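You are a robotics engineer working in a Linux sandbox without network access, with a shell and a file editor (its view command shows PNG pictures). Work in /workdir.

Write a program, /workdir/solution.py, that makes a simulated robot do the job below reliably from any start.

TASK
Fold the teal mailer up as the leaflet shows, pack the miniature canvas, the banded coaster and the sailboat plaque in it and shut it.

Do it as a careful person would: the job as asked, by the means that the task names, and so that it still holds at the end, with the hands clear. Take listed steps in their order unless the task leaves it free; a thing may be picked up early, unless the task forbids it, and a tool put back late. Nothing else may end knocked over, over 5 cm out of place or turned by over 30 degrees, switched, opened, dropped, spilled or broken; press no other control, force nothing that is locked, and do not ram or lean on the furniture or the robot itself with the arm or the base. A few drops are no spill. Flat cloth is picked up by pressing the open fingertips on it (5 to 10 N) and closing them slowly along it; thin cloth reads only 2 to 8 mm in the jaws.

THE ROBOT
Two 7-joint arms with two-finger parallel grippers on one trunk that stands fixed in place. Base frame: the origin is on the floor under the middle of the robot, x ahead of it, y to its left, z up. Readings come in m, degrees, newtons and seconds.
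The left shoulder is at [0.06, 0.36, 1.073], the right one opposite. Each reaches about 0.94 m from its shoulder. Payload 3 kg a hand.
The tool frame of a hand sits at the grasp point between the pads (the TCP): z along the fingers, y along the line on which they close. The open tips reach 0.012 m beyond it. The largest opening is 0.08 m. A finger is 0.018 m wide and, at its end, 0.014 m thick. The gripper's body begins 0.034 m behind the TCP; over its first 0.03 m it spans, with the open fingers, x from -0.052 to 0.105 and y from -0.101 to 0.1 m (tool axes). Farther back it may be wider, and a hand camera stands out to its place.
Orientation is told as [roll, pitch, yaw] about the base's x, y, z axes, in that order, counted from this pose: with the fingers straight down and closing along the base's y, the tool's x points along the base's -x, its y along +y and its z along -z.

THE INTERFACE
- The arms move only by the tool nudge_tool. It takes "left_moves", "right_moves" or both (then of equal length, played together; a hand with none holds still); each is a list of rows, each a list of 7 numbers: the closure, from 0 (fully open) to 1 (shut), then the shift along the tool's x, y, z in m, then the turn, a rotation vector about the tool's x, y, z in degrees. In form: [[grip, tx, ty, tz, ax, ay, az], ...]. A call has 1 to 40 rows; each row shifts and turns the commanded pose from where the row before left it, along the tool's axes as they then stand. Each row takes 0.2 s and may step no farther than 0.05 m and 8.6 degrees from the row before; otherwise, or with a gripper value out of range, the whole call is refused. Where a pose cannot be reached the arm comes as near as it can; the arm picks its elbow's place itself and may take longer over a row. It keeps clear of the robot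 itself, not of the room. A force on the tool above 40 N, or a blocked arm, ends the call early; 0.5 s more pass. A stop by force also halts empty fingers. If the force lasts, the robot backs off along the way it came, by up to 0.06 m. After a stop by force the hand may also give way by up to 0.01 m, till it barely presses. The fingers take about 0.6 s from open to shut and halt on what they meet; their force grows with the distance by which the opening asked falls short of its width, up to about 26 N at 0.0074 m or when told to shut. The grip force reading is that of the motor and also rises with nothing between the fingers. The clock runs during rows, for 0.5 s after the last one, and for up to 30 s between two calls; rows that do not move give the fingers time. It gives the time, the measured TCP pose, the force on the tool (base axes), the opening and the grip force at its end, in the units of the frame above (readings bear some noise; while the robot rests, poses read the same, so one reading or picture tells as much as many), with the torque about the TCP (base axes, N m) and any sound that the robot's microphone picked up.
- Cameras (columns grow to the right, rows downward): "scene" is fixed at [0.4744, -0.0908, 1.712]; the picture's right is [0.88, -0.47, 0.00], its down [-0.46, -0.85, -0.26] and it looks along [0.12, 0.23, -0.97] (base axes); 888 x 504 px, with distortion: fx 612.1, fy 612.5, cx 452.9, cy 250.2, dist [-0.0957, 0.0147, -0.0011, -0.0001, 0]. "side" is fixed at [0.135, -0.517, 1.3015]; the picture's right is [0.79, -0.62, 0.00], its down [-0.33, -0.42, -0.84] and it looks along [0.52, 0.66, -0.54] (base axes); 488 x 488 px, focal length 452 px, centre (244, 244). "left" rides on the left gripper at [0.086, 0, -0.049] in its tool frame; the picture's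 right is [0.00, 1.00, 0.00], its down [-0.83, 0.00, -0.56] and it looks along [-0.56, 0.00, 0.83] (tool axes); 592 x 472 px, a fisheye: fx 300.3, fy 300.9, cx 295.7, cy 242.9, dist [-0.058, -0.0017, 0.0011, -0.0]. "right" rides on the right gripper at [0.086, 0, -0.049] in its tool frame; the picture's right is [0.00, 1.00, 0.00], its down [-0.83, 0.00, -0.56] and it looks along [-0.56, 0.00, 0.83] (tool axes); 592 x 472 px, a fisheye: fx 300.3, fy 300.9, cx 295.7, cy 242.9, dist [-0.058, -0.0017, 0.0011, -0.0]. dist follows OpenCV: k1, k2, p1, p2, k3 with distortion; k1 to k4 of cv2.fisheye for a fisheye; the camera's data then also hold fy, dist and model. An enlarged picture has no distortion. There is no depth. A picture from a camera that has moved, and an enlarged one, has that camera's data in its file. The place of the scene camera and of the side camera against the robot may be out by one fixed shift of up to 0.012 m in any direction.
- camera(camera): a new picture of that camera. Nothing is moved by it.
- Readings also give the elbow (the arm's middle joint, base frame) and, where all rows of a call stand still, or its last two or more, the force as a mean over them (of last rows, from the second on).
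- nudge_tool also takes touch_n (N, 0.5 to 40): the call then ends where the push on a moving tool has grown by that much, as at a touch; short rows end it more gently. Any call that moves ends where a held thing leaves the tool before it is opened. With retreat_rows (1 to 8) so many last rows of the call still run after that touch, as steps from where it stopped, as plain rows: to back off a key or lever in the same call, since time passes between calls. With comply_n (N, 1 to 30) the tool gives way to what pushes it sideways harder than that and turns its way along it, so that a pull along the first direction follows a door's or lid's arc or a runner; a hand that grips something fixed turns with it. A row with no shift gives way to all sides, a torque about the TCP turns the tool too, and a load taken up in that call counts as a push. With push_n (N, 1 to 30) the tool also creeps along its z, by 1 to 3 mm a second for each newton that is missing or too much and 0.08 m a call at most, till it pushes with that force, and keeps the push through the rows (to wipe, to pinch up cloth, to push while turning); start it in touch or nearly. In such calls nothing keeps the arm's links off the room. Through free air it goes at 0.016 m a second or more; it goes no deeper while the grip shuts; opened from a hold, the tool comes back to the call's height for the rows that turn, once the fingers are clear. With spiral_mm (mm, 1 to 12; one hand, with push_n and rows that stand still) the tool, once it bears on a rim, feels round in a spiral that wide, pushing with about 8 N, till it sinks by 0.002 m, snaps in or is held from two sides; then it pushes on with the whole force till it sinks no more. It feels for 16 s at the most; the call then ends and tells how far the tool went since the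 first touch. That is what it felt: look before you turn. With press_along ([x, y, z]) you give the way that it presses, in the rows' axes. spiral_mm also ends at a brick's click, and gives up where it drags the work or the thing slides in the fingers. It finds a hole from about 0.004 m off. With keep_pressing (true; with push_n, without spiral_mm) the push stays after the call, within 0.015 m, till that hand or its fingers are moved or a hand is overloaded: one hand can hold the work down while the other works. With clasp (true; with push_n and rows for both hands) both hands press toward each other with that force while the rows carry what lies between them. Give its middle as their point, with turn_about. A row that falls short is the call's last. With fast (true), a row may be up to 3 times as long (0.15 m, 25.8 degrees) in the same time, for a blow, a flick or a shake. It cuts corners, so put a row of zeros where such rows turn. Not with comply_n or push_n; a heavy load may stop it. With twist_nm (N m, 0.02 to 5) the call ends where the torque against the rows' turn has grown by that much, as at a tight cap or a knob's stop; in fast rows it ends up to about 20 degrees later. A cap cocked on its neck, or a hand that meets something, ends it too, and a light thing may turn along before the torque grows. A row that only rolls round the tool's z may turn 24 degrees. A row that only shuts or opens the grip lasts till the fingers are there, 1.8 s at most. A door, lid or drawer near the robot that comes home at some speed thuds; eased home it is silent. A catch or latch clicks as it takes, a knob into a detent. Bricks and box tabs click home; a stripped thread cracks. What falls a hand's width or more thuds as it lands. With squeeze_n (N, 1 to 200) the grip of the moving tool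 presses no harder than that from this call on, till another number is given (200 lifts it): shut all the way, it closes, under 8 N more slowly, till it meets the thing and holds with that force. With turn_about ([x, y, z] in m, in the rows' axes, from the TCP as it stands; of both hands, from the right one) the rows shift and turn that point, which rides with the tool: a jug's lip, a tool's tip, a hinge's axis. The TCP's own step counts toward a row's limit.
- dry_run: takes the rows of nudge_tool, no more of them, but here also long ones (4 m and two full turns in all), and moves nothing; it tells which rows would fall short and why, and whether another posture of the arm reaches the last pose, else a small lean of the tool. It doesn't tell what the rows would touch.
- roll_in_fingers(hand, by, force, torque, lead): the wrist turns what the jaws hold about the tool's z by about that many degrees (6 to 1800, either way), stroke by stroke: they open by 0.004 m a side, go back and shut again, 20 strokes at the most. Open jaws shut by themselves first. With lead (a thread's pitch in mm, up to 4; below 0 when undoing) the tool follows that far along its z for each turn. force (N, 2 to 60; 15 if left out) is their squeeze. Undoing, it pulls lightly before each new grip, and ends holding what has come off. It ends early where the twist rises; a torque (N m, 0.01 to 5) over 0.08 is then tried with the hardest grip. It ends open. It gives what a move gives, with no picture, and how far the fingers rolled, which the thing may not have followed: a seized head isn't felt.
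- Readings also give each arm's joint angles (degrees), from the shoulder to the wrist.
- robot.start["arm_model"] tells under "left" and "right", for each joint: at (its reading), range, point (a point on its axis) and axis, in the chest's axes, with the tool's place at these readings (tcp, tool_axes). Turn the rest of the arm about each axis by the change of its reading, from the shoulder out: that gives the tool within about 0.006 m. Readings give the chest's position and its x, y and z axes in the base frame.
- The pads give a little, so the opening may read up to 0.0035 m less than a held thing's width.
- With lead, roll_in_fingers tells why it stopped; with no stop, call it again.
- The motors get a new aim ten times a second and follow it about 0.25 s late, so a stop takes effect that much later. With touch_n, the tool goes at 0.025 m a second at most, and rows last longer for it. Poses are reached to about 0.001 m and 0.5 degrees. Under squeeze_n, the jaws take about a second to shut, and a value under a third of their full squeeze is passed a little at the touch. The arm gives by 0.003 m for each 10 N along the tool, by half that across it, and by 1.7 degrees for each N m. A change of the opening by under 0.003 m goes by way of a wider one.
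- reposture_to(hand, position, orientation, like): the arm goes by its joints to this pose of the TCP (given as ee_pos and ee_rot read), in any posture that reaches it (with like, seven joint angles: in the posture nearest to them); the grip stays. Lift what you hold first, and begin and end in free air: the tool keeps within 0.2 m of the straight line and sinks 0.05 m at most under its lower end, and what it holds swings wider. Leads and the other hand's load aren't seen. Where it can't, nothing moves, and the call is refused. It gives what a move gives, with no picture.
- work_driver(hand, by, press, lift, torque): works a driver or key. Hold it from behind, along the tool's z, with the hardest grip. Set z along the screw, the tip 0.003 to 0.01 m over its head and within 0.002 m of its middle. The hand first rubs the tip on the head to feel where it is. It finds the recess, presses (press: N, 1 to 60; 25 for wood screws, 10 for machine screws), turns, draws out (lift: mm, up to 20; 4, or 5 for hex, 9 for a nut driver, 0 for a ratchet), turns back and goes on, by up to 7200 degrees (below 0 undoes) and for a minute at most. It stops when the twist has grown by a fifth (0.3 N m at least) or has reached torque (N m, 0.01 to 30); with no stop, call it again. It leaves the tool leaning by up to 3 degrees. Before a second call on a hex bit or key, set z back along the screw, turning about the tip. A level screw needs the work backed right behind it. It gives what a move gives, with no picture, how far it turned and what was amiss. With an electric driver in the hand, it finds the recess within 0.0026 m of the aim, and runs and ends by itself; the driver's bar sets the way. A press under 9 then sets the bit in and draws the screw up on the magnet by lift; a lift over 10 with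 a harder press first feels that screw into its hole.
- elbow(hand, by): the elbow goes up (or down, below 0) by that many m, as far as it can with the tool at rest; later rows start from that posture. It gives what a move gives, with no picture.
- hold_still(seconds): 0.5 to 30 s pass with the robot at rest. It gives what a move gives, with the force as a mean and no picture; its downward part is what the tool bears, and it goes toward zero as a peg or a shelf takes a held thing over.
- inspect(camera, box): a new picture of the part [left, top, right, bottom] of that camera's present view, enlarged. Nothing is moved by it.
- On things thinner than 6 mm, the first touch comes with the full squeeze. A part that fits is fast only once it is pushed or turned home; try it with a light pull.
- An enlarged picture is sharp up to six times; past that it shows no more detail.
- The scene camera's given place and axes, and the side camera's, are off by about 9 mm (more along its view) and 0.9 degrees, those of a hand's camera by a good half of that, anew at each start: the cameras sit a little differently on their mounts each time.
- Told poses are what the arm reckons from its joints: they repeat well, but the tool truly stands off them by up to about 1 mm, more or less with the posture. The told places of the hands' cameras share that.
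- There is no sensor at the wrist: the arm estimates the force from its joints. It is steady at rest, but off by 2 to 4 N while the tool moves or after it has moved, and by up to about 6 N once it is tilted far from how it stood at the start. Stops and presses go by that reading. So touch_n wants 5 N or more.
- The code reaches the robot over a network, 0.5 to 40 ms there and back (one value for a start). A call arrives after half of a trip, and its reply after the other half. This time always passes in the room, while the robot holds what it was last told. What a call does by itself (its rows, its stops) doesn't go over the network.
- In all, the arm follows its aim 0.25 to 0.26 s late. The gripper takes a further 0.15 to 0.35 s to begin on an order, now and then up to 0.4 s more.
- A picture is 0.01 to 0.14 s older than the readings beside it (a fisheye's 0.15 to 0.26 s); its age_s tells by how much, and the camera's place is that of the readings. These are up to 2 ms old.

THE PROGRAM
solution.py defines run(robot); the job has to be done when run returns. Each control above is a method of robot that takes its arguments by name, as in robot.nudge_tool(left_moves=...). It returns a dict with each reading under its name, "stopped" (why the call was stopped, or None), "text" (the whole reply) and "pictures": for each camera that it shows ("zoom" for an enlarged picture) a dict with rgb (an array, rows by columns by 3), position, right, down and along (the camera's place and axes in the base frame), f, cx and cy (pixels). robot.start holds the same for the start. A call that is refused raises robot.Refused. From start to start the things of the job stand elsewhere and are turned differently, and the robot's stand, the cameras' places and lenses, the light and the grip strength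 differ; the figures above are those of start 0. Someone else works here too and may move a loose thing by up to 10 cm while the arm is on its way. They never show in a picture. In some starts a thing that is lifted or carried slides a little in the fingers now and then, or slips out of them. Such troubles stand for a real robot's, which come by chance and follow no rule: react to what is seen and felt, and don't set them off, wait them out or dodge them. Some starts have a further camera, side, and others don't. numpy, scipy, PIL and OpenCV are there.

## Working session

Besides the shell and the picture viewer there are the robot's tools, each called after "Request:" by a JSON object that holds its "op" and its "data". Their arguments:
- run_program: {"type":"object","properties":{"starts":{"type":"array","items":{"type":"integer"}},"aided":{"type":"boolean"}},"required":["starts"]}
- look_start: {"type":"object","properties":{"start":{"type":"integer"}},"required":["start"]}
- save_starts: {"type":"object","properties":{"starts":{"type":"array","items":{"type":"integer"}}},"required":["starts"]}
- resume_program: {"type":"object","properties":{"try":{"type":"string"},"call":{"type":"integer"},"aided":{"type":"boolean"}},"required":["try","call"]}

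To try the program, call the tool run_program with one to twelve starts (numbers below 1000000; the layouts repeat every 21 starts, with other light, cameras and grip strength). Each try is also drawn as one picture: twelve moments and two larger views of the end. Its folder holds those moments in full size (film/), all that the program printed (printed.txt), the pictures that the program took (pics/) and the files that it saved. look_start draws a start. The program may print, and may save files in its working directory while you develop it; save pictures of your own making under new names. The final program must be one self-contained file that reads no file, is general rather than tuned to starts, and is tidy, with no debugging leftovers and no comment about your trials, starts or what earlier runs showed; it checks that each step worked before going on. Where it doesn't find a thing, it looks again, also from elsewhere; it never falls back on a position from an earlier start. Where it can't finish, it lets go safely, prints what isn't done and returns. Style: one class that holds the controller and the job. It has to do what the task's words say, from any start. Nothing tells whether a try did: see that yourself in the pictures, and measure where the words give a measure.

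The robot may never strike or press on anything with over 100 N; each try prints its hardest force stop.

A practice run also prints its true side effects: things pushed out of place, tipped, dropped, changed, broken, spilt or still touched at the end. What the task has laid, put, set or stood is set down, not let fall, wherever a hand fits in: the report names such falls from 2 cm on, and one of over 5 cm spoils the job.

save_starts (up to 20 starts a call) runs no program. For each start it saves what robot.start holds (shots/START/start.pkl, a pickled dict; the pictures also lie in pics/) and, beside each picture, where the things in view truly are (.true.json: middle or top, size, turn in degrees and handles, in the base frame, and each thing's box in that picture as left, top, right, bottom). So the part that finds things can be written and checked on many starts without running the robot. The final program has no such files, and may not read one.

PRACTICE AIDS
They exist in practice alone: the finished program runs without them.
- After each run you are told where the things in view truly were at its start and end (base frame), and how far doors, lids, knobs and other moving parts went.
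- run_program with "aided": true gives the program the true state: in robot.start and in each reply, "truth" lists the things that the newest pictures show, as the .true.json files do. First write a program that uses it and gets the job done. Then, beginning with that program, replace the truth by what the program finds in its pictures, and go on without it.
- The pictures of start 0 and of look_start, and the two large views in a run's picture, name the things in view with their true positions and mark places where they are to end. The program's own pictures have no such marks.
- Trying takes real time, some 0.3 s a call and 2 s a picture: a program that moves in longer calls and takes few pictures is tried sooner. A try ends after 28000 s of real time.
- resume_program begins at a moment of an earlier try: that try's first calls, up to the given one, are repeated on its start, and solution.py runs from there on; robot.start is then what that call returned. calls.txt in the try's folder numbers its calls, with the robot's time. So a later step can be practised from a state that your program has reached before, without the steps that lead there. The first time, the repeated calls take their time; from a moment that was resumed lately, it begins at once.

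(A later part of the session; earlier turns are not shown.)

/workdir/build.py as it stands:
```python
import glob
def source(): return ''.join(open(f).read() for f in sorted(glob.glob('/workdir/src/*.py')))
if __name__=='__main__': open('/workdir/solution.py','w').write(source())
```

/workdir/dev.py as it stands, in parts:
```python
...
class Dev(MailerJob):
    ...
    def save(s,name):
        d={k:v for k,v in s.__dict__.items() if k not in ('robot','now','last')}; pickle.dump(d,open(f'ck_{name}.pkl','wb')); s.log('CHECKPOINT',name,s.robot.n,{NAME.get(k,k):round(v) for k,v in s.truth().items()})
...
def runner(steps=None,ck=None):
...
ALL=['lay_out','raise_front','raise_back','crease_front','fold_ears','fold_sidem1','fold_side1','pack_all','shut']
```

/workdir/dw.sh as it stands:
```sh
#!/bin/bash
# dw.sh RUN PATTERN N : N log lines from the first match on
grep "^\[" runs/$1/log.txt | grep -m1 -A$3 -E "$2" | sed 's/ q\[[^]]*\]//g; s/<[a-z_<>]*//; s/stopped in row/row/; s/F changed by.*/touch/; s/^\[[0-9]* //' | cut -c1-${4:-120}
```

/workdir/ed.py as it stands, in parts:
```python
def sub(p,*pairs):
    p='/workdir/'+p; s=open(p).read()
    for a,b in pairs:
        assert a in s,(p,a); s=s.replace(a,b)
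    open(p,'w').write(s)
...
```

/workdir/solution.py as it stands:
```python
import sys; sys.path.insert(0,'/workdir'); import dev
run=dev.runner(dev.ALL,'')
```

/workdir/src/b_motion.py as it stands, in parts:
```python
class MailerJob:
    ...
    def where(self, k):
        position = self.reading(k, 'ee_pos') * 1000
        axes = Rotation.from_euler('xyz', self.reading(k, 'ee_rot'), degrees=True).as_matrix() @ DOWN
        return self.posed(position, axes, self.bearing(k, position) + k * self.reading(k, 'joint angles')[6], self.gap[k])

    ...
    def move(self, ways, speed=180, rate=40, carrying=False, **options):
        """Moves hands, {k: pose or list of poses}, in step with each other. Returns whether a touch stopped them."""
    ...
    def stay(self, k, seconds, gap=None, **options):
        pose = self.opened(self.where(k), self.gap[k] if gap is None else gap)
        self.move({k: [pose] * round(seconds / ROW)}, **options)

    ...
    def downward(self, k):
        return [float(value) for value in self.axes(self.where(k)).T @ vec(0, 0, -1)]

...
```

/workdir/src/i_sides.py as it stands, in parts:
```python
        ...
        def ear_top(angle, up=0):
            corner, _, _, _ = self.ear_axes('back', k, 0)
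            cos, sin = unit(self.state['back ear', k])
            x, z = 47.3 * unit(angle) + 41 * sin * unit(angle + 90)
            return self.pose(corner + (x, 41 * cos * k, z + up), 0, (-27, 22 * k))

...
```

```bash
cd /workdir; cat src/c_sight.py
```

```text
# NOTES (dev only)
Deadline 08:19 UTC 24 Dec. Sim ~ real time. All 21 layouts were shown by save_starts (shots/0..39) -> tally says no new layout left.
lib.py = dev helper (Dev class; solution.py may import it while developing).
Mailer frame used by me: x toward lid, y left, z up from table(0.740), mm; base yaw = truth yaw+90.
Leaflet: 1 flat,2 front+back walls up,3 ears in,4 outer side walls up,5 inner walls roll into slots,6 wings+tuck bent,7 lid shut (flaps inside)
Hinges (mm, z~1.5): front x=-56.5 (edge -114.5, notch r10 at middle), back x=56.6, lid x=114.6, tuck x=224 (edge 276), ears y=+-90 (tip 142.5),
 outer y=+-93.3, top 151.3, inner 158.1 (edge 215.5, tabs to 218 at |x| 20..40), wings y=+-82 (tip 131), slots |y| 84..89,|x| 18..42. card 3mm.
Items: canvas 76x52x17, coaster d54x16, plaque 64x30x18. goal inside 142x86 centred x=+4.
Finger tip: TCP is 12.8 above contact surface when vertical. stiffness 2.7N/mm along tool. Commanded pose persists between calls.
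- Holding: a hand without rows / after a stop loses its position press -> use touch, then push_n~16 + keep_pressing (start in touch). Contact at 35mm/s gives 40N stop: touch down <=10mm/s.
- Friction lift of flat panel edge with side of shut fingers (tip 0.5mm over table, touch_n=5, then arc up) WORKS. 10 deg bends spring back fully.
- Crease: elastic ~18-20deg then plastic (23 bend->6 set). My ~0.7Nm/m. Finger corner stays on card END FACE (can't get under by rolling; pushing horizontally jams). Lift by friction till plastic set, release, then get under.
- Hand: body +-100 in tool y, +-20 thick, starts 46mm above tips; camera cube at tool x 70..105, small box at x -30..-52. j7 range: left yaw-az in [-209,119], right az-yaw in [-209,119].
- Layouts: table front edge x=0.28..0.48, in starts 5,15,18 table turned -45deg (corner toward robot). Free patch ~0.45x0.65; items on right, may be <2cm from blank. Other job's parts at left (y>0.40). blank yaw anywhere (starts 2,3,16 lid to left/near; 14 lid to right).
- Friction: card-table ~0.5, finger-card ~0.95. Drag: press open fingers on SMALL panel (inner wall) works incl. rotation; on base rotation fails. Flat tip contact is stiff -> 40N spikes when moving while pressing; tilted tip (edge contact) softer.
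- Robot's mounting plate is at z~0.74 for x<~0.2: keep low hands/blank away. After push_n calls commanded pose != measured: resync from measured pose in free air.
## PLAN (context 2)
Canonical: lid away from robot (frame yaw +-25), reposition by two-hand drag. Keep leaflet order.
1 front wall: holder on base, friction lift ~35, release, lift again, push to 112.
2 back wall: L pinches front wall and tips blank, R hooks under tuck side edge (lean out 50), L presses base, R to 78; L presses on side chain, R on to 108.
3 ears: holder on opposite side chain; fingertip push (back ears: forward-leaning rake). 4 side chain: holder pinches front wall (y=-+45), rolls blank, other hand hooks end edge.
5 inner wall: open hand tool y across wall, inner finger pushes over, squeeze. 6 push lid back, pack (tool y along y). 7 wings by pinch, tuck, shut.
    # ------------------------------------------------------------------ sight

    def project(self, picture, points, mount=None):
        """Pixels of points of the base frame; mount is the camera's shift and turn off its told place."""
        mount = self.mounts[picture['name']] if mount is None else mount
        axes = np.array([picture['right'], picture['down'], picture['along']]).T
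        x, y, z = (((points - picture['position'] * 1000) @ axes - mount[:3]) @ turn(mount[3:])).T
        d = picture['dist']
        if picture.get('model') == 'fisheye':
            r = np.hypot(x, y) + 1e-9
            t = np.minimum(np.arctan2(r, z), 1.7)
            scale = t * (1 + d[0] * t**2 + d[1] * t**4 + d[2] * t**6 + d[3] * t**8) / r
            a, b = x * scale, y * scale
        else:
            a, b = x / z, y / z
            r2 = np.minimum(a * a + b * b, 1.5)
            scale = 1 + d[0] * r2 + d[1] * r2**2 + d[4] * r2**3
            a, b = (a * scale + 2 * d[2] * a * b + d[3] * (r2 + 2 * a * a),
                    b * scale + d[2] * (r2 + 2 * b * b) + 2 * d[3] * a * b)
        return np.c_[picture['f'] * a + picture['cx'], picture['fy'] * b + picture['cy']]

    def prepared(self, name, picture):
        """The picture with its colour measures."""
        smooth = cv2.GaussianBlur(picture['rgb'].astype(np.float32), (0, 0), 0.7)
        red, green, blue = smooth.transpose(2, 0, 1)
        lit = ndimage.binary_fill_holes(smooth.sum(2) > 45)
        teal = (green - red) / (green + red + 12) - np.maximum((blue - green) / (blue + green + 12) - 0.15, 0) * 3
        valid = cv2.erode(lit.astype(np.float32), np.ones((7, 7)), borderValue=0)
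        clear = valid.copy()
        if name != 'scene':
            clear[int(picture['cy'] + 0.25 * picture['f']):] = 0   # the hand's own fingers
        return dict(picture, name=name, position=np.array(picture['position']), smooth=smooth, teal=teal,
                    contrast=green - red, valid=valid, clear=clear)

    @staticmethod
    def sample(image, pixels):
        pixels = pixels.astype(np.float32)
        return cv2.remap(image, pixels[..., 0], pixels[..., 1], cv2.INTER_LINEAR)

    @staticmethod
    def placed_panels(state):
        """Rotation and offset, into the base frame, of each panel of a mailer in this state."""
        placed = {None: (spin(state['yaw']), vec(state['x'], state['y'], TABLE))}
        for name, (parent, crease, axis, _) in PANELS.items():
            rotation, offset = placed[parent]
            fold, crease = turn(vec(*axis, 0) * state.get(name, 0)), vec(*crease, CARD / 2)
            placed[name] = rotation @ fold, rotation @ (crease - fold @ crease) + offset
        return placed

    def faces(self, picture, placed):
        """The outline of the face that each panel shows to the camera, and whether that is its inner face."""
        outlines, inner = [], []
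        for name, points in OUTLINES.items():
            rotation, offset = placed[name]
            points = points @ rotation.T + offset
            side = np.sign((picture['position'] * 1000 - points[0]) @ rotation[:, 2])
            outlines.append(points + side * CARD / 2 * rotation[:, 2])
            inner.append(side)
        return outlines, inner

    def match_outline(self, picture, state, mount, reach):
        """For the points on the model's silhouette: index, normal, and the teal edge within reach (else NaN)."""
        outlines, inner = self.faces(picture, self.placed_panels(state))
        polygons = [self.project(picture, points, mount) for points in outlines]
        mask = np.zeros(picture['teal'].shape, np.uint8)
        for polygon in polygons:
            cv2.fillPoly(mask, [np.round(polygon * 16).astype(np.int32)], 1, shift=4)
        pixels = np.vstack(polygons)
        along = np.vstack([(np.roll(p, -1, 0) - np.roll(p, 1, 0)) * side for p, side in zip(polygons, inner)])
        normals = along[:, ::-1] * [-1, 1] / (np.linalg.norm(along, axis=1)[:, None] + 1e-9)

        def profile(image, offsets):
            return self.sample(image, pixels[:, None] + normals[:, None] * offsets[..., None])

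        cover = profile(mask, vec(-3.5, -2, 2, 3.5, 5))
        index = np.flatnonzero((cover == [1, 1, 0, 0, 0]).all(1) & (profile(picture['valid'], vec(0))[:, 0] > 0.9))
        pixels, normals = pixels[index], normals[index]
        if not len(index):
            return index, normals, pixels
        offsets = np.arange(-reach - 3, reach + 3.1)
        teal = profile(picture['teal'], offsets) > 0.2
        edge = teal[:, :-5] & teal[:, 1:-4] & teal[:, 2:-3] & ~teal[:, 3:-2] & ~teal[:, 4:-1] & ~teal[:, 5:]
        cost = np.where(edge, np.abs(offsets[2:-3] + 0.5), np.inf)
        shift = offsets[2:-3][cost.argmin(1)] + 0.5
        level = profile(picture['contrast'], shift[:, None] + np.linspace(-3, 3, 13))
        drop = level[:, :2].mean(1) - level[:, -2:].mean(1)
        share = (level[:, 2:-2].mean(1) - level[:, -2:].mean(1)) / np.maximum(drop, 1)
        found = pixels + normals * (shift + (np.clip(share, 0, 1) - 0.5) * 4.5)[:, None]
        sideways = self.sample(picture['contrast'], found[:, None] + (normals[:, ::-1] * [-1, 1])[:, None] * vec(-2, 2)[:, None])
        found[~edge.any(1) | (drop < 10) | (np.abs(sideways[:, 1] - sideways[:, 0]) > 0.6 * drop)] = np.nan
        return index, normals, found

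    def fit(self, pictures, state, spread, calibrate=False, reaches=(24, 24, 18, 12, 8, 5, 3, 3)):
        """Fits the state's entries named in spread (their expected error) to the teal outlines.

        Returns the state and, for each panel, how many of its silhouette points were met and how many there are.
        """
        names, cameras = list(spread), sorted({p['name'] for p in pictures}) if calibrate else []
        sigma = np.concatenate([[spread[n] for n in names]] + [
            np.repeat((9, 0.9) if camera == 'scene' else (5, 0.5), 3) for camera in cameras])
        prior = np.concatenate([[state.get(n, 0) for n in names]] + [np.zeros(6) for _ in cameras])

        def unpack(values):
            mounts = dict(zip(cameras, values[len(names):].reshape(-1, 6)))
            return {**state, **dict(zip(names, values))}, {**self.mounts, **mounts}

        def misses(values, matches):
            trial, mounts = unpack(values)
            placed = self.placed_panels(trial)
            return np.concatenate([
                ((found - self.project(p, np.vstack(self.faces(p, placed)[0])[index], mounts[p['name']])) * normals).sum(1)
                for p, (index, normals, found) in zip(pictures, matches)])

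        values = prior.astype(float)
        for reach in reaches:
            trial, mounts = unpack(values)
            matches = [self.match_outline(p, trial, mounts[p['name']], reach) for p in pictures]
            miss = misses(values, matches)
            seen = np.isfinite(miss)
            slope = np.array([(miss - misses(values + step * 1e-3, matches))[seen] / 1e-3 for step in np.diag(sigma)]).T
            step = np.zeros(len(values))
            for _ in range(6):
                weight = 1 / (1 + ((miss[seen] - slope @ step) / (0.3 * reach))**2)**2 / (1 + 0.3 * reach)**2
                step = np.linalg.solve(slope.T @ (slope * weight[:, None]) + np.eye(len(values)),
                                       slope.T @ (miss[seen] * weight) + (prior - values) / sigma)
            values = values + step * sigma
        met = np.abs(misses(values, matches)) < 2
        owner = np.repeat(np.arange(len(PANELS)), [len(points) for points in OUTLINES.values()])
        owner = np.concatenate([owner[index] for index, _, _ in matches])
        state, self.mounts = unpack(values)
        return state, {name: (met[owner == i].sum(), (owner == i).sum()) for i, name in enumerate(PANELS)}


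    def measure(self, cameras, expected=None, drift=6):
        """Measures the mailer's place and creases; expected gives the likely angles of those just worked on."""
        expected = expected or {}
        pictures = self.snap(*cameras)
        state = {**self.state, **{name: angles[0] for name, angles in expected.items()}}
        spread = {'x': drift, 'y': drift, 'yaw': drift / 2, **{
            name: 15 if name in expected else 4 if name in self.state else 0.5 for name in PANELS if name != 'floor'}}

        def attempt(start):
            fitted, met = self.fit(pictures, start, spread)
            hits, count = np.sum(list(met.values()), 0)
            return hits / max(count, 200), {name: fitted[name] for name in start}

        share, state = attempt(state)
        for name, angles in expected.items():
            for angle in angles[1:]:
                other, guess = attempt({**state, name: angle})
                if other > share + 0.015:
                    share, state = other, guess
        if share > 0.35:
            self.state = state
        return share > 0.35

    def viewpoint(self, k, height=190, x=-30):
        return self.unfolded(k, self.pose((x, 180 * k, height), -90 * k, (0, 15 * k), 80))

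    def look(self, hands, expected=None, drift=6, height=190, x=-30):
        """Takes these hands beside the mailer and measures it, from other places if need be."""
        for back, up in ((0, 0), (40, 40), (-30, 80)):
            self.move({k: self.viewpoint(k, height + up, x - back) for k in hands})
            for k in hands:
                self.untwist(k)
            if self.measure([HAND[k] for k in hands] + ['scene'], expected, drift):
                return
            drift += 10
        raise RuntimeError('the mailer was lost from sight')
```

```bash
cd /workdir; ls runs/114_start50/pics | grep -c side; cat > /tmp/p.py <<'E'
import sys; sys.path.insert(0,'/workdir')
import dev
dev.Dev.trace='scene left'; dev.Dev.show='x y yaw F B eLB eRB eRF Ro Rt Ri'
run=dev.runner(dev.ALL[5:6],'114_start50')
E
cp /tmp/p.py solution.py; sed -n '/def hold_back_wall/,/def double_wall/p' runs/111_start1/solution.py | head -3; ls runs | tail -30 | tr '\n' ' '; grep -h "hold_back_wall" runs/11[1-4]*/log.txt | sed 's/ q\[[^]]*\]//g' | awk '{print}' | cut -c1-80 | head -60
```

```text
2
108_start3 108_start4 108_start6 108_start7 108_start9 109_start6 110_start9 111_start1 111_start3 111_start4 111_start6 111_start7 111_start9 112_start9 113_start0 113_start10 113_start12 113_start13 113_start14 113_start16 113_start17 113_start18 113_start2 113_start20 113_start5 113_start8 114_start33 114_start35 114_start39 114_start50 [290 #175]   hold_back_wall<fold_side |L [ 43 107 68] F[1 0 0] op0.0
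[292 #176]   hold_back_wall<fold_side |L [ 43 107 64] F[1 1 1] op0.0 stopped in 
[296 #177]   hold_back_wall<fold_side |L [ 20 107 49] F[-1 1 3] op0.0
[379 #223]   hold_back_wall<fold_side |L [ 42 107 67] F[-1 1 -1] op0.0
[381 #224]   hold_back_wall<fold_side |L [ 42 108 63] F[-1 1 0] op0.0 stopped in
[385 #225]   hold_back_wall<fold_side |L [ 20 108 47] F[-1 0 7] op0.0
[308 #184]   hold_back_wall<fold_side |L [ 43 107 68] F[1 0 0] op0.0
[310 #185]   hold_back_wall<fold_side |L [ 43 107 64] F[2 0 2] op0.0 stopped in 
[314 #186]   hold_back_wall<fold_side |L [ 19 107 49] F[1 0 7] op0.0
[333 #196]   hold_back_wall<fold_side |L [ 42 106 68] F[-1 0 4] op0.0
[335 #197]   hold_back_wall<fold_side |L [ 42 106 64] F[1 0 4] op0.0 stopped in 
[338 #198]   hold_back_wall<fold_side |L [ 18 106 50] F[-1 0 5] op0.0
[285 #173]   hold_back_wall<fold_side |L [ 43 109 67] F[ 1 -2 0] op0.0
[286 #174]   hold_back_wall<fold_side |L [ 43 109 63] F[ 1 -2 2] op0.0 stopped i
[289 #175]   hold_back_wall<fold_side |L [ 20 109 50] F[ 1 -2 3] op0.0
[301 #186]   hold_back_wall<fold_side |L [ 42 106 68] F[ 2 0 -3] op0.0
[303 #187]   hold_back_wall<fold_side |L [ 42 107 64] F[2 1 0] op0.0 stopped in 
[307 #188]   hold_back_wall<fold_side |L [ 19 106 45] F[ 4 -2 7] op0.0
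[343 #210]   hold_back_wall<fold_side |L [ 43 106 68] F[ 0 -1 -1] op0.0
[345 #211]   hold_back_wall<fold_side |L [ 42 106 63] F[0 0 0] op0.0 stopped in 
[349 #212]   hold_back_wall<fold_side |L [ 19 106 48] F[-1 0 9] op0.0
[305 #188]   hold_back_wall<fold_side |L [ 43 105 68] F[1 1 2] op0.0
[307 #189]   hold_back_wall<fold_side |L [ 43 106 63] F[-1 2 3] op0.0 stopped in
[310 #190]   hold_back_wall<fold_side |L [ 19 105 51] F[-3 2 4] op0.0
[369 #219]   hold_back_wall<fold_side |L [ 43 108 68] F[1 0 1] op0.0
[371 #220]   hold_back_wall<fold_side |L [ 43 108 63] F[2 0 2] op0.0 stopped in 
[375 #221]   hold_back_wall<fold_side |L [ 19 107 48] F[ 0 -1 8] op0.0
[423 #247]   hold_back_wall<fold_side |L [ 43 106 68] F[-1 -1 0] op0.0
[424 #248]   hold_back_wall<fold_side |L [ 42 106 64] F[-1 0 0] op0.0 stopped in
[428 #249]   hold_back_wall<fold_side |L [ 19 105 48] F[0 1 9] op0.0
[331 #203]   hold_back_wall<fold_side |L [ 42 105 69] F[0 1 3] op0.0
[333 #204]   hold_back_wall<fold_side |L [ 42 105 64] F[-1 1 2] op0.0 stopped in
[336 #205]   hold_back_wall<fold_side |L [ 18 105 50] F[2 1 6] op0.0
[366 #233]   hold_back_wall<fold_side |L [ 41 110 66] F[ 1 1 -1] op0.0
[368 #234]   hold_back_wall<fold_side |L [ 41 109 64] F[1 1 1] op0.0 stopped in 
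[371 #235]   hold_back_wall<fold_side |L [ 19 109 48] F[-1 2 4] op0.0
[404 #240]   hold_back_wall<fold_side |L [ 42 105 68] F[0 0 1] op0.0
[405 #241]   hold_back_wall<fold_side |L [ 41 106 64] F[1 0 3] op0.0 stopped in 
[409 #242]   hold_back_wall<fold_side |L [ 18 104 49] F[2 0 7] op0.0
[303 #187]   hold_back_wall<fold_side |L [ 42 106 69] F[-2 0 -1] op0.0
[305 #188]   hold_back_wall<fold_side |L [ 42 106 64] F[-2 1 1] op0.0 stopped in
[309 #189]   hold_back_wall<fold_side |L [ 20 107 49] F[-2 0 8] op0.0
[306 #181]   hold_back_wall<fold_side |L [ 41 105 68] F[-1 1 0] op0.0
[308 #182]   hold_back_wall<fold_side |L [ 41 106 64] F[1 1 3] op0.0 stopped in 
[311 #183]   hold_back_wall<fold_side |L [ 19 106 50] F[ 0 -1 6] op0.0
[281 #169]   hold_back_wall<fold_side |L [ 42 106 68] F[0 0 0] op0.0
[283 #170]   hold_back_wall<fold_side |L [ 42 107 64] F[0 0 2] op0.0 stopped in 
[287 #171]   hold_back_wall<fold_side |L [ 18 107 49] F[ 0 -1 4] op0.0
[331 #206]   hold_back_wall<fold_side |L [ 42 101 69] F[-1 1 2] op0.0
[332 #207]   hold_back_wall<fold_side |L [ 41 102 65] F[-1 1 2] op0.0 stopped in
[336 #208]   hold_back_wall<fold_side |L [ 17 102 57] F[0 2 8] op0.0
[378 #221]   hold_back_wall<fold_side |L [ 42 102 69] F[ 1 2 -1] op0.0
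[379 #222]   hold_back_wall<fold_side |L [ 43 102 65] F[1 1 0] op0.0 stopped in 
[383 #223]   hold_back_wall<fold_side |L [ 17 102 50] F[0 2 1] op0.0
[356 #230]   hold_back_wall<fold_side |L [ 43 103 69] F[ 2 -1 -1] op0.0
[358 #231]   hold_back_wall<fold_side |L [ 43 103 65] F[0 0 1] op0.0 stopped in 
[362 #232]   hold_back_wall<fold_side |L [ 18 103 47] F[-1 -1 6] op0.0
[304 #193]   hold_back_wall<fold_side |L [ 42 101 69] F[ 0 -1 2] op0.0
[305 #194]   hold_back_wall<fold_side |L [ 42 101 65] F[0 1 2] op0.0 stopped in 
[309 #195]   hold_back_wall<fold_side |L [ 18 102 61] F[ 1 -1 6] op0.0
```

Request:
{"op": "resume_program", "data": {"try": "runs/114_start50", "call": 168, "aided": true}}

```text
start 50: the program ran to its end; ended at 428 s after 261 calls; force stops 1, the hardest at 43 N; side effects: mailer left back ear is still touched; mailer right side is still touched; mailer right inner is still touched; picture: runs/115_start50/film.png
truly, at the start (base frame, m): teal mailer middle [0.504, 0.18, 0.741], turned -89.0 degrees; miniature canvas middle [0.714, -0.089, 0.748], turned -118.0 degrees; teal mailer inside top [0.508, 0.181, 0.743], turned -89.0 degrees; banded coaster middle [0.514, -0.156, 0.748], turned 57.0 degrees; sailboat plaque middle [0.439, -0.141, 0.749], turned -77.0 degrees; teal mailer left back ear middle [0.586, 0.297, 0.741], turned to 0.0 degrees (shut 90.0, open 0.0); teal mailer left outer wall middle [0.502, 0.303, 0.741], turned to -0.0 degrees (shut 90.0, open 0.0); teal mailer back wall middle [0.589, 0.182, 0.741], turned to -0.0 degrees (shut 90.0, open 0.0); teal mailer left wall top middle [0.501, 0.335, 0.741], turned to 0.0 degrees (shut 90.0, open 0.0); teal mailer left lid wing middle [0.672, 0.286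, 0.741], turned to 0.0 degrees (shut 90.0, open 0.0); teal mailer left inner wall middle [0.501, 0.367, 0.741], turned to 0.0 degrees (shut 90.0, open 0.0); teal mailer lid middle [0.673, 0.183, 0.741], turned to -0.0 degrees (shut 90.0, open 0.0); teal mailer left front ear middle [0.418, 0.294, 0.741], turned to -0.0 degrees (shut 90.0, open 0.0); teal mailer front wall middle [0.418, 0.179, 0.741], turned to 0.0 degrees (shut 90.0, open 0.0); teal mailer right inner wall middle [0.507, -0.006, 0.741], turned to 0.0 degrees (shut 90.0, open 0.0); top knob middle [0.47, 0.464, 0.76], turned -90.0 degrees
truly, at the end (base frame, m): teal mailer middle [0.558, 0.127, 0.741], turned -86.0 degrees; miniature canvas middle [0.714, -0.089, 0.748], turned -118.0 degrees; teal mailer inside top [0.562, 0.127, 0.743], turned -86.0 degrees; banded coaster middle [0.514, -0.156, 0.748], turned 57.0 degrees; sailboat plaque middle [0.439, -0.141, 0.749], turned -77.0 degrees; teal mailer right wall top middle [0.564, 0.035, 0.803], turned to 23.9 degrees (shut 90.0, open 0.0); teal mailer right inner wall middle [0.562, 0.055, 0.785], turned to 113.5 degrees (shut 90.0, open 0.0); teal mailer right outer wall middle [0.564, 0.033, 0.771], turned to 89.5 degrees (shut 90.0, open 0.0); teal mailer left back ear middle [0.597, 0.234, 0.774], turned to 54.2 degrees (shut 90.0, open 0.0); teal mailer right front ear middle [0.53, 0.035, 0.771], turned to 89.5 degrees (shut 90.0, open 0.0); teal mailer left outer wall middle [0.55, 0.249, 0.742], turned to 0.2 degrees (shut 90.0, open 0.0); teal mailer right back ear middle [0.605, 0.039, 0.776], turned to 89.3 degrees (shut 90.0, open 0.0); teal mailer left front ear middle [0.517, 0.22, 0.771], turned to 75.6 degrees (shut 90.0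, open 0.0); teal mailer left wall top middle [0.548, 0.281, 0.742], turned to 0.7 degrees (shut 90.0, open 0.0); teal mailer left inner wall middle [0.546, 0.313, 0.742], turned to 0.4 degrees (shut 90.0, open 0.0); teal mailer left lid wing middle [0.64, 0.236, 0.85], turned to -0.2 degrees (shut 90.0, open 0.0)
truly, parts that move: teal mailer left back ear turns from 90 (shut) to 0 (open) degrees: 0 at the start, -0.2 to 132.7 on the way, 54.2 at the end; teal mailer left outer wall turns from 90 (shut) to 0 (open) degrees: -0 at the start, -0.8 to 14.4 on the way, 0.2 at the end; teal mailer back wall turns from 90 (shut) to 0 (open) degrees: -0 at the start, -0 to 86.7 on the way, 67.8 at the end; teal mailer left wall top turns from 90 (shut) to 0 (open) degrees: 0 at the start, -0.6 to 1.4 on the way, 0.7 at the end; teal mailer left lid wing turns from 90 (shut) to 0 (open) degrees: 0 at the start, -0.2 to 0.1 on the way, -0.2 at the end; teal mailer left inner wall turns from 90 (shut) to 0 (open) degrees: 0 at the start, 0 to 0.8 on the way, 0.4 at the end; teal mailer lid turns from 90 (shut) to 0 (open) degrees: -0 at the start, -0 to 3.6 on the way, 3.6 at the end; teal mailer left front ear turns from 90 (shut) to 0 (open) degrees: -0 at the start, -19.3 to 134.2 on the way, 75.6 at the end
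resumed 114_start50/ck_fold_ears.pkl 0.4
Trying again: an inner wall did not go down.
Trying again: stopped in row 4 (right hand): the force on the tool passed its limit at 43 N (the readings are from after the stop); the commanded pose is now the measured one.
FAILED fold_sidem1 428 RuntimeError('an inner wall did not go down')
```

```bash
cd /workdir; ./dw.sh 115_start50 "roll_over" 26 150; ls runs/115_start50/pics | sed -n 1,80p | tr '\n' ' '
```

```text
#209]   roll_over |R [ 1 -240 35] F[-3 0 0] op39.6
#211]      TRUE x=561 y=112 yaw=1 F=90 B=63 Ro=44 Rt=4 Ri=1 eLB=75 eRF=86 plaque[-126 -251    9] oaster[ -52 -267    8] canvas[ 149 -204    8]
#212]   roll_over |R [ 2 -77 62] F[-6 -4 4] op39.6
#214]      TRUE x=562 y=114 yaw=2 F=90 B=64 Ro=90 Rt=60 Ri=14 eLB=75 eRF=90 eRB=100 plaque[-132 -251    9] oaster[ -57 -268    8] canvas[ 145 -208    
#215]   roll_over |R [ 0 -74 47] F[ 0 -2 5] op39.6
#217]      TRUE x=562 y=113 yaw=1 F=90 B=63 Ro=90 Rt=39 Ri=76 eLB=75 eRF=90 eRB=95 plaque[-127 -252    9] oaster[ -53 -268    8] canvas[ 148 -205    8
#218]   let_go_wall |L [-63 126 114] F[-2 -2 0] op39.6
#220]      TRUE x=561 y=113 yaw=1 F=87 B=63 Ro=90 Rt=38 Ri=79 eRF=90 eRB=94 plaque[-126 -252    9] oaster[ -52 -268    8] canvas[ 149 -205    8]
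#221]   look |L [-30 181 190] F[-2 2 1] op79.6
#223]      TRUE x=561 y=113 yaw=1 F=87 B=63 Ro=90 Rt=37 Ri=80 eLB=75 eRF=90 eRB=94 plaque[-126 -252    9] oaster[ -52 -268    8] canvas[ 149 -205    8
#226] FIT fold_side True Ro=86(-4) Rt=60(+22) Ri=73(-7) x=562 y=113 yaw=1 F=87 B=64 eRB=90(-4)
#227]   hold_back_wall |L [ 42 101 69] F[ 0 -1 1] op0.0
#229]      TRUE x=561 y=114 yaw=1 F=87 Ro=90 Rt=36 Ri=82 eLB=75 eRF=90 eRB=94 plaque[-126 -253    9] oaster[ -52 -269    8] canvas[ 149 -206    8]
#230]   hold_back_wall |L [ 42 102 65] F[-1 1 3] op0.0 row 5 (left hand): touch
#232]      TRUE x=561 y=114 yaw=1 F=87 Ro=90 Rt=36 Ri=82 eLB=74 eRF=90 eRB=93 plaque[-126 -253    9] oaster[ -52 -269    8] canvas[ 149 -206    8]
#233]   hold_back_wall |L [ 17 102 58] F[1 1 7] op0.0
#235]      TRUE x=558 y=114 yaw=3 F=86 Ro=89 Rt=37 Ri=81 eLB=76 eRF=89 eRB=92 plaque[-132 -248    9] oaster[ -58 -267    8] canvas[ 145 -211    8]
#236]   double_wall |R [ 0 -80 46] F[-4 1 4] op30.4
#238]      TRUE x=558 y=113 yaw=4 F=86 Ro=89 Rt=25 Ri=103 eLB=73 eRF=89 eRB=89 plaque[-136 -245    9] oaster[ -63 -265    8] canvas[ 142 -212    8]
#239]   stay |R [ 0 -81 46] F[-4 0 5] op27.6
#241]      TRUE x=559 y=112 yaw=4 F=86 Ro=90 Rt=19 Ri=110 eLB=73 eRF=90 eRB=89 plaque[-137 -244    9] oaster[ -64 -264    8] canvas[ 141 -211    8]
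#242]   double_wall |R [ 0 -81 46] F[-2 -1 5] op27.2
#244]      TRUE x=559 y=112 yaw=4 F=86 Ro=90 Rt=19 Ri=112 eLB=73 eRF=90 eRB=90 plaque[-137 -244    9] oaster[ -64 -264    8] canvas[ 141 -211    8]
#245]   stay |R [ 0 -81 46] F[-2 -1 5] op27.6
#247]      TRUE x=559 y=112 yaw=4 F=85 Ro=90 Rt=19 Ri=111 eLB=73 eRF=90 eRB=90 plaque[-137 -244    9] oaster[ -64 -264    8] canvas[ 141 -211    8]
#248]   double_wall |R [ 1 -81 46] F[-4 -3 10] op28.0
#250]      TRUE x=559 y=112 yaw=4 F=85 Ro=90 Rt=21 Ri=109 eLB=73 eRF=90 eRB=90 plaque[-137 -244    9] oaster[ -64 -264    8] canvas[ 141 -211    8]
198_scene.json 198_scene.png 200_scene.json 200_scene.png 201_left.json 201_left.png 203_scene.json 203_scene.png 204_left.json 204_left.png 206_scene.json 206_scene.png 207_left.json 207_left.png 209_scene.json 209_scene.png 210_left.json 210_left.png 212_scene.json 212_scene.png 213_left.json 213_left.png 215_scene.json 215_scene.png 216_left.json 216_left.png 218_scene.json 218_scene.png 219_left.json 219_left.png 221_scene.json 221_scene.png 222_left.json 222_left.png 225_scene.json 225_scene.png 226_left.json 226_left.png 228_scene.json 228_scene.png 229_left.json 229_left.png 231_scene.json 231_scene.png 232_left.json 232_left.png 234_scene.json 234_scene.png 235_left.json 235_left.png 237_right.json 237_right.png 238_scene.json 238_scene.png 240_scene.json 240_scene.png 241_left.json 241_left.png 243_scene.json 243_scene.png 244_left.json 244_left.png 246_scene.json 246_scene.png 247_left.json 247_left.png 249_scene.json 249_scene.png 250_left.json 250_left.png 252_scene.json 252_scene.png 253_left.json 253_left.png 255_left.json 255_left.png 256_scene.json 256_scene.png 258_scene.json 258_scene.png 
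```

```bash
cd /workdir; cat mont.py | head -20; python3 -c "
from PIL import Image
d='runs/115_start50/pics/'
ims=[Image.open(d+n) for n in ('229_left.png','232_left.png','231_scene.png','246_scene.png')]
W=Image.new('RGB',(1184,472+504))
W.paste(ims[0],(0,0));W.paste(ims[1],(592,0))
W.paste(ims[2].crop((250,0,650,340)).resize((592,504)),(0,472));W.paste(ims[3].crop((250,0,650,340)).resize((592,504)),(592,472));W.save('v/a.png')"; grep -n "hold_back\|232\|233" runs/115_start50/calls.txt | cut -c1-200 | head
```

```text
import sys,cv2,numpy as np
ims=[cv2.imread(f) for f in sys.argv[1:]]; h=400
ims=[cv2.resize(i,(int(i.shape[1]*h/i.shape[0]),h)) for i in ims]
rows=[np.hstack(ims[i:i+3]) for i in range(0,len(ims),3)]; w=max(r.shape[1] for r in rows)
cv2.imwrite('/workdir/v/a.png',np.vstack([np.pad(r,((0,0),(0,w-r.shape[1]),(0,0))) for r in rows]))
148:148 233.4 s nudge_tool
232:232 305.3 s camera
233:233 309.2 s nudge_tool
```

View /workdir/v/a.png

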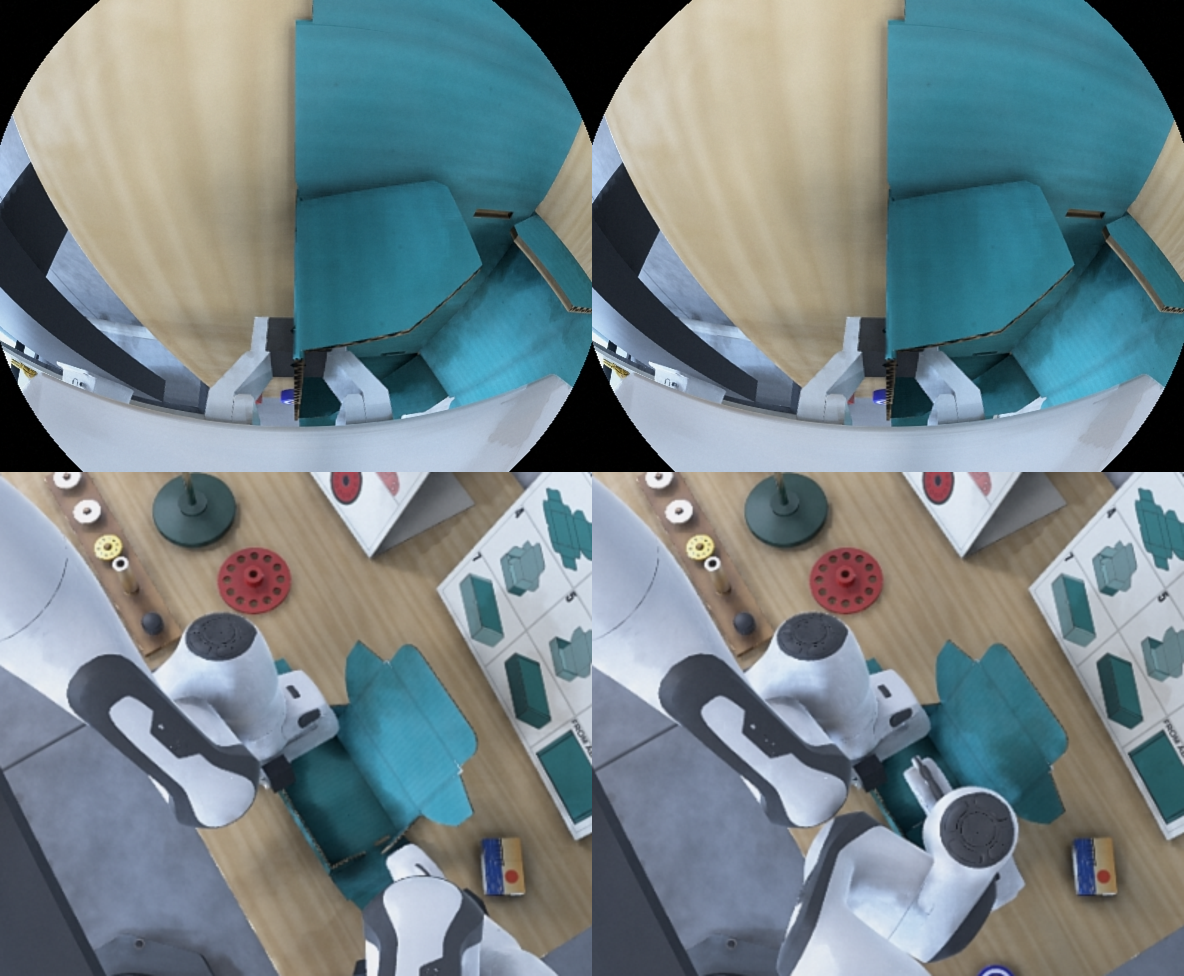

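```bash
cd /workdir; python3 - <<'E'
import json,glob
for f in sorted(glob.glob('runs/115_start50/pics/*left.json'))[18:30]:
    j=json.load(open(f)); print(f[-13:],[round(v,3) for v in j['position']], j.get('t'))
E
```

```text
259_left.json [0.497, 0.228, 0.822] None
262_left.json [0.496, 0.228, 0.818] None
265_left.json [0.472, 0.228, 0.811] None
268_left.json [0.472, 0.228, 0.81] None
271_left.json [0.472, 0.228, 0.81] None
274_left.json [0.471, 0.228, 0.81] None
277_left.json [0.472, 0.228, 0.81] None
280_left.json [0.471, 0.228, 0.81] None
283_left.json [0.471, 0.228, 0.81] None
286_left.json [0.471, 0.228, 0.81] None
289_left.json [0.471, 0.228, 0.81] None
292_left.json [0.471, 0.228, 0.81] None
```

```bash
cd /workdir; python3 -c "
from PIL import Image
d='runs/115_start50/pics/'
ims=[Image.open(d+n) for n in ('262_left.png','265_left.png','261_scene.png','264_scene.png')]
W=Image.new('RGB',(1184,472+504))
W.paste(ims[0],(0,0));W.paste(ims[1],(592,0))
W.paste(ims[2].crop((300,90,600,345)).resize((592,504)),(0,472));W.paste(ims[3].crop((300,90,600,345)).resize((592,504)),(592,472));W.save('v/a.png')"
```

```text
(no output)
```

View /workdir/v/a.png

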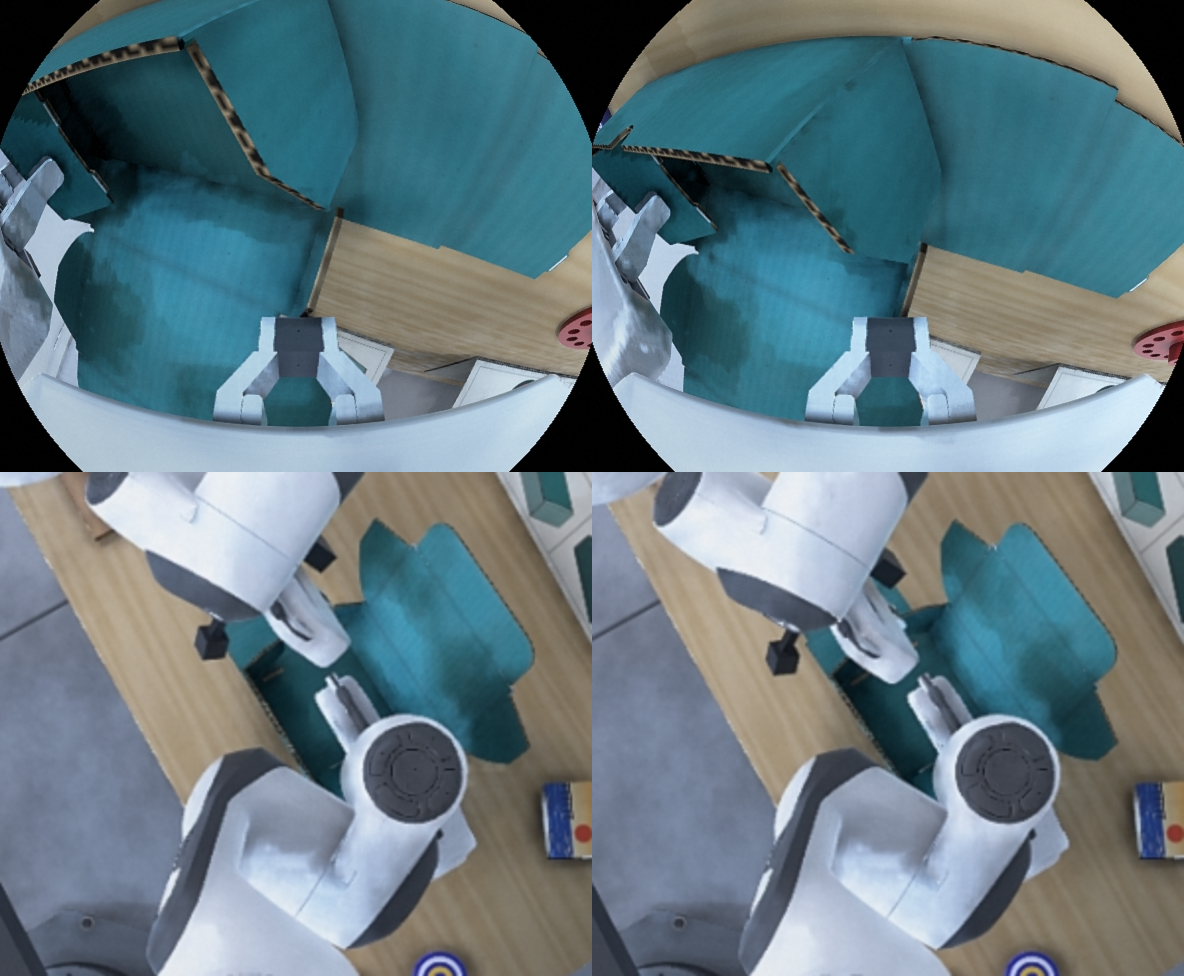

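```bash
cd /workdir; cat ed.py; python3 - <<'E'
from ed import sub
sub('i_sides','''        self.move({k: [touch + ear_top(angle) for angle in angles]}, 25,
                  push_n=8, press_along=self.downward(k), keep_pressing=True)
''','''        self.move({k: [touch + ear_top(angle) for angle in angles]}, 25,
                  push_n=13, press_along=self.downward(k), keep_pressing=True)
        if self.where(k)[2] > (touch + ear_top(90))[2] + 3:
            self.stay(k, 2, push_n=19, press_along=self.downward(k), keep_pressing=True)
''')
sub('i_sides','for _ in range(6):\n            self.stay(k, 1, self.reading','for _ in range(8):\n            self.stay(k, 1, self.reading')
E
sed -i "s/dev.Dev.trace='scene left'/dev.Dev.trace='scene'/" solution.py
```

```text
def sub(p,*pairs):
    p='/workdir/'+p; s=open(p).read()
    for a,b in pairs:
        assert a in s,(p,a); s=s.replace(a,b)
    open(p,'w').write(s)
def cut(p,a,b,new):
    p='/workdir/'+p; s=open(p).read(); i=s.index(a); j=s.index(b,i+1) if b else len(s); open(p,'w').write(s[:i]+new+s[j:])Traceback (most recent call last):
  File "<stdin>", line 2, in <module>
  File "/workdir/ed.py", line 2, in sub
    p='/workdir/'+p; s=open(p).read()
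                       ~~~~^^^
FileNotFoundError: [Errno 2] No such file or directory: '/workdir/i_sides'
```

```bash
cd /workdir; python3 - <<'E'
from ed import sub
sub('src/i_sides.py',('''        self.move({k: [touch + ear_top(angle) for angle in angles]}, 25,
                  push_n=8, press_along=self.downward(k), keep_pressing=True)
''','''        self.move({k: [touch + ear_top(angle) for angle in angles]}, 25,
                  push_n=13, press_along=self.downward(k), keep_pressing=True)
        if self.where(k)[2] > (touch + ear_top(90))[2] + 3:
            self.stay(k, 2, push_n=19, press_along=self.downward(k), keep_pressing=True)
'''),('for _ in range(6):\n            self.stay(k, 1, self.reading','for _ in range(8):\n            self.stay(k, 1, self.reading'))
E
cat solution.py; cat src/j_pack.py | head -5
```

```text
import sys; sys.path.insert(0,'/workdir')
import dev
dev.Dev.trace='scene'; dev.Dev.show='x y yaw F B eLB eRB eRF Ro Rt Ri'
run=dev.runner(dev.ALL[5:6],'114_start50')

    # ------------------------------------------------------------------ packing

    def shift_tray(self, place):
        k = 1
```

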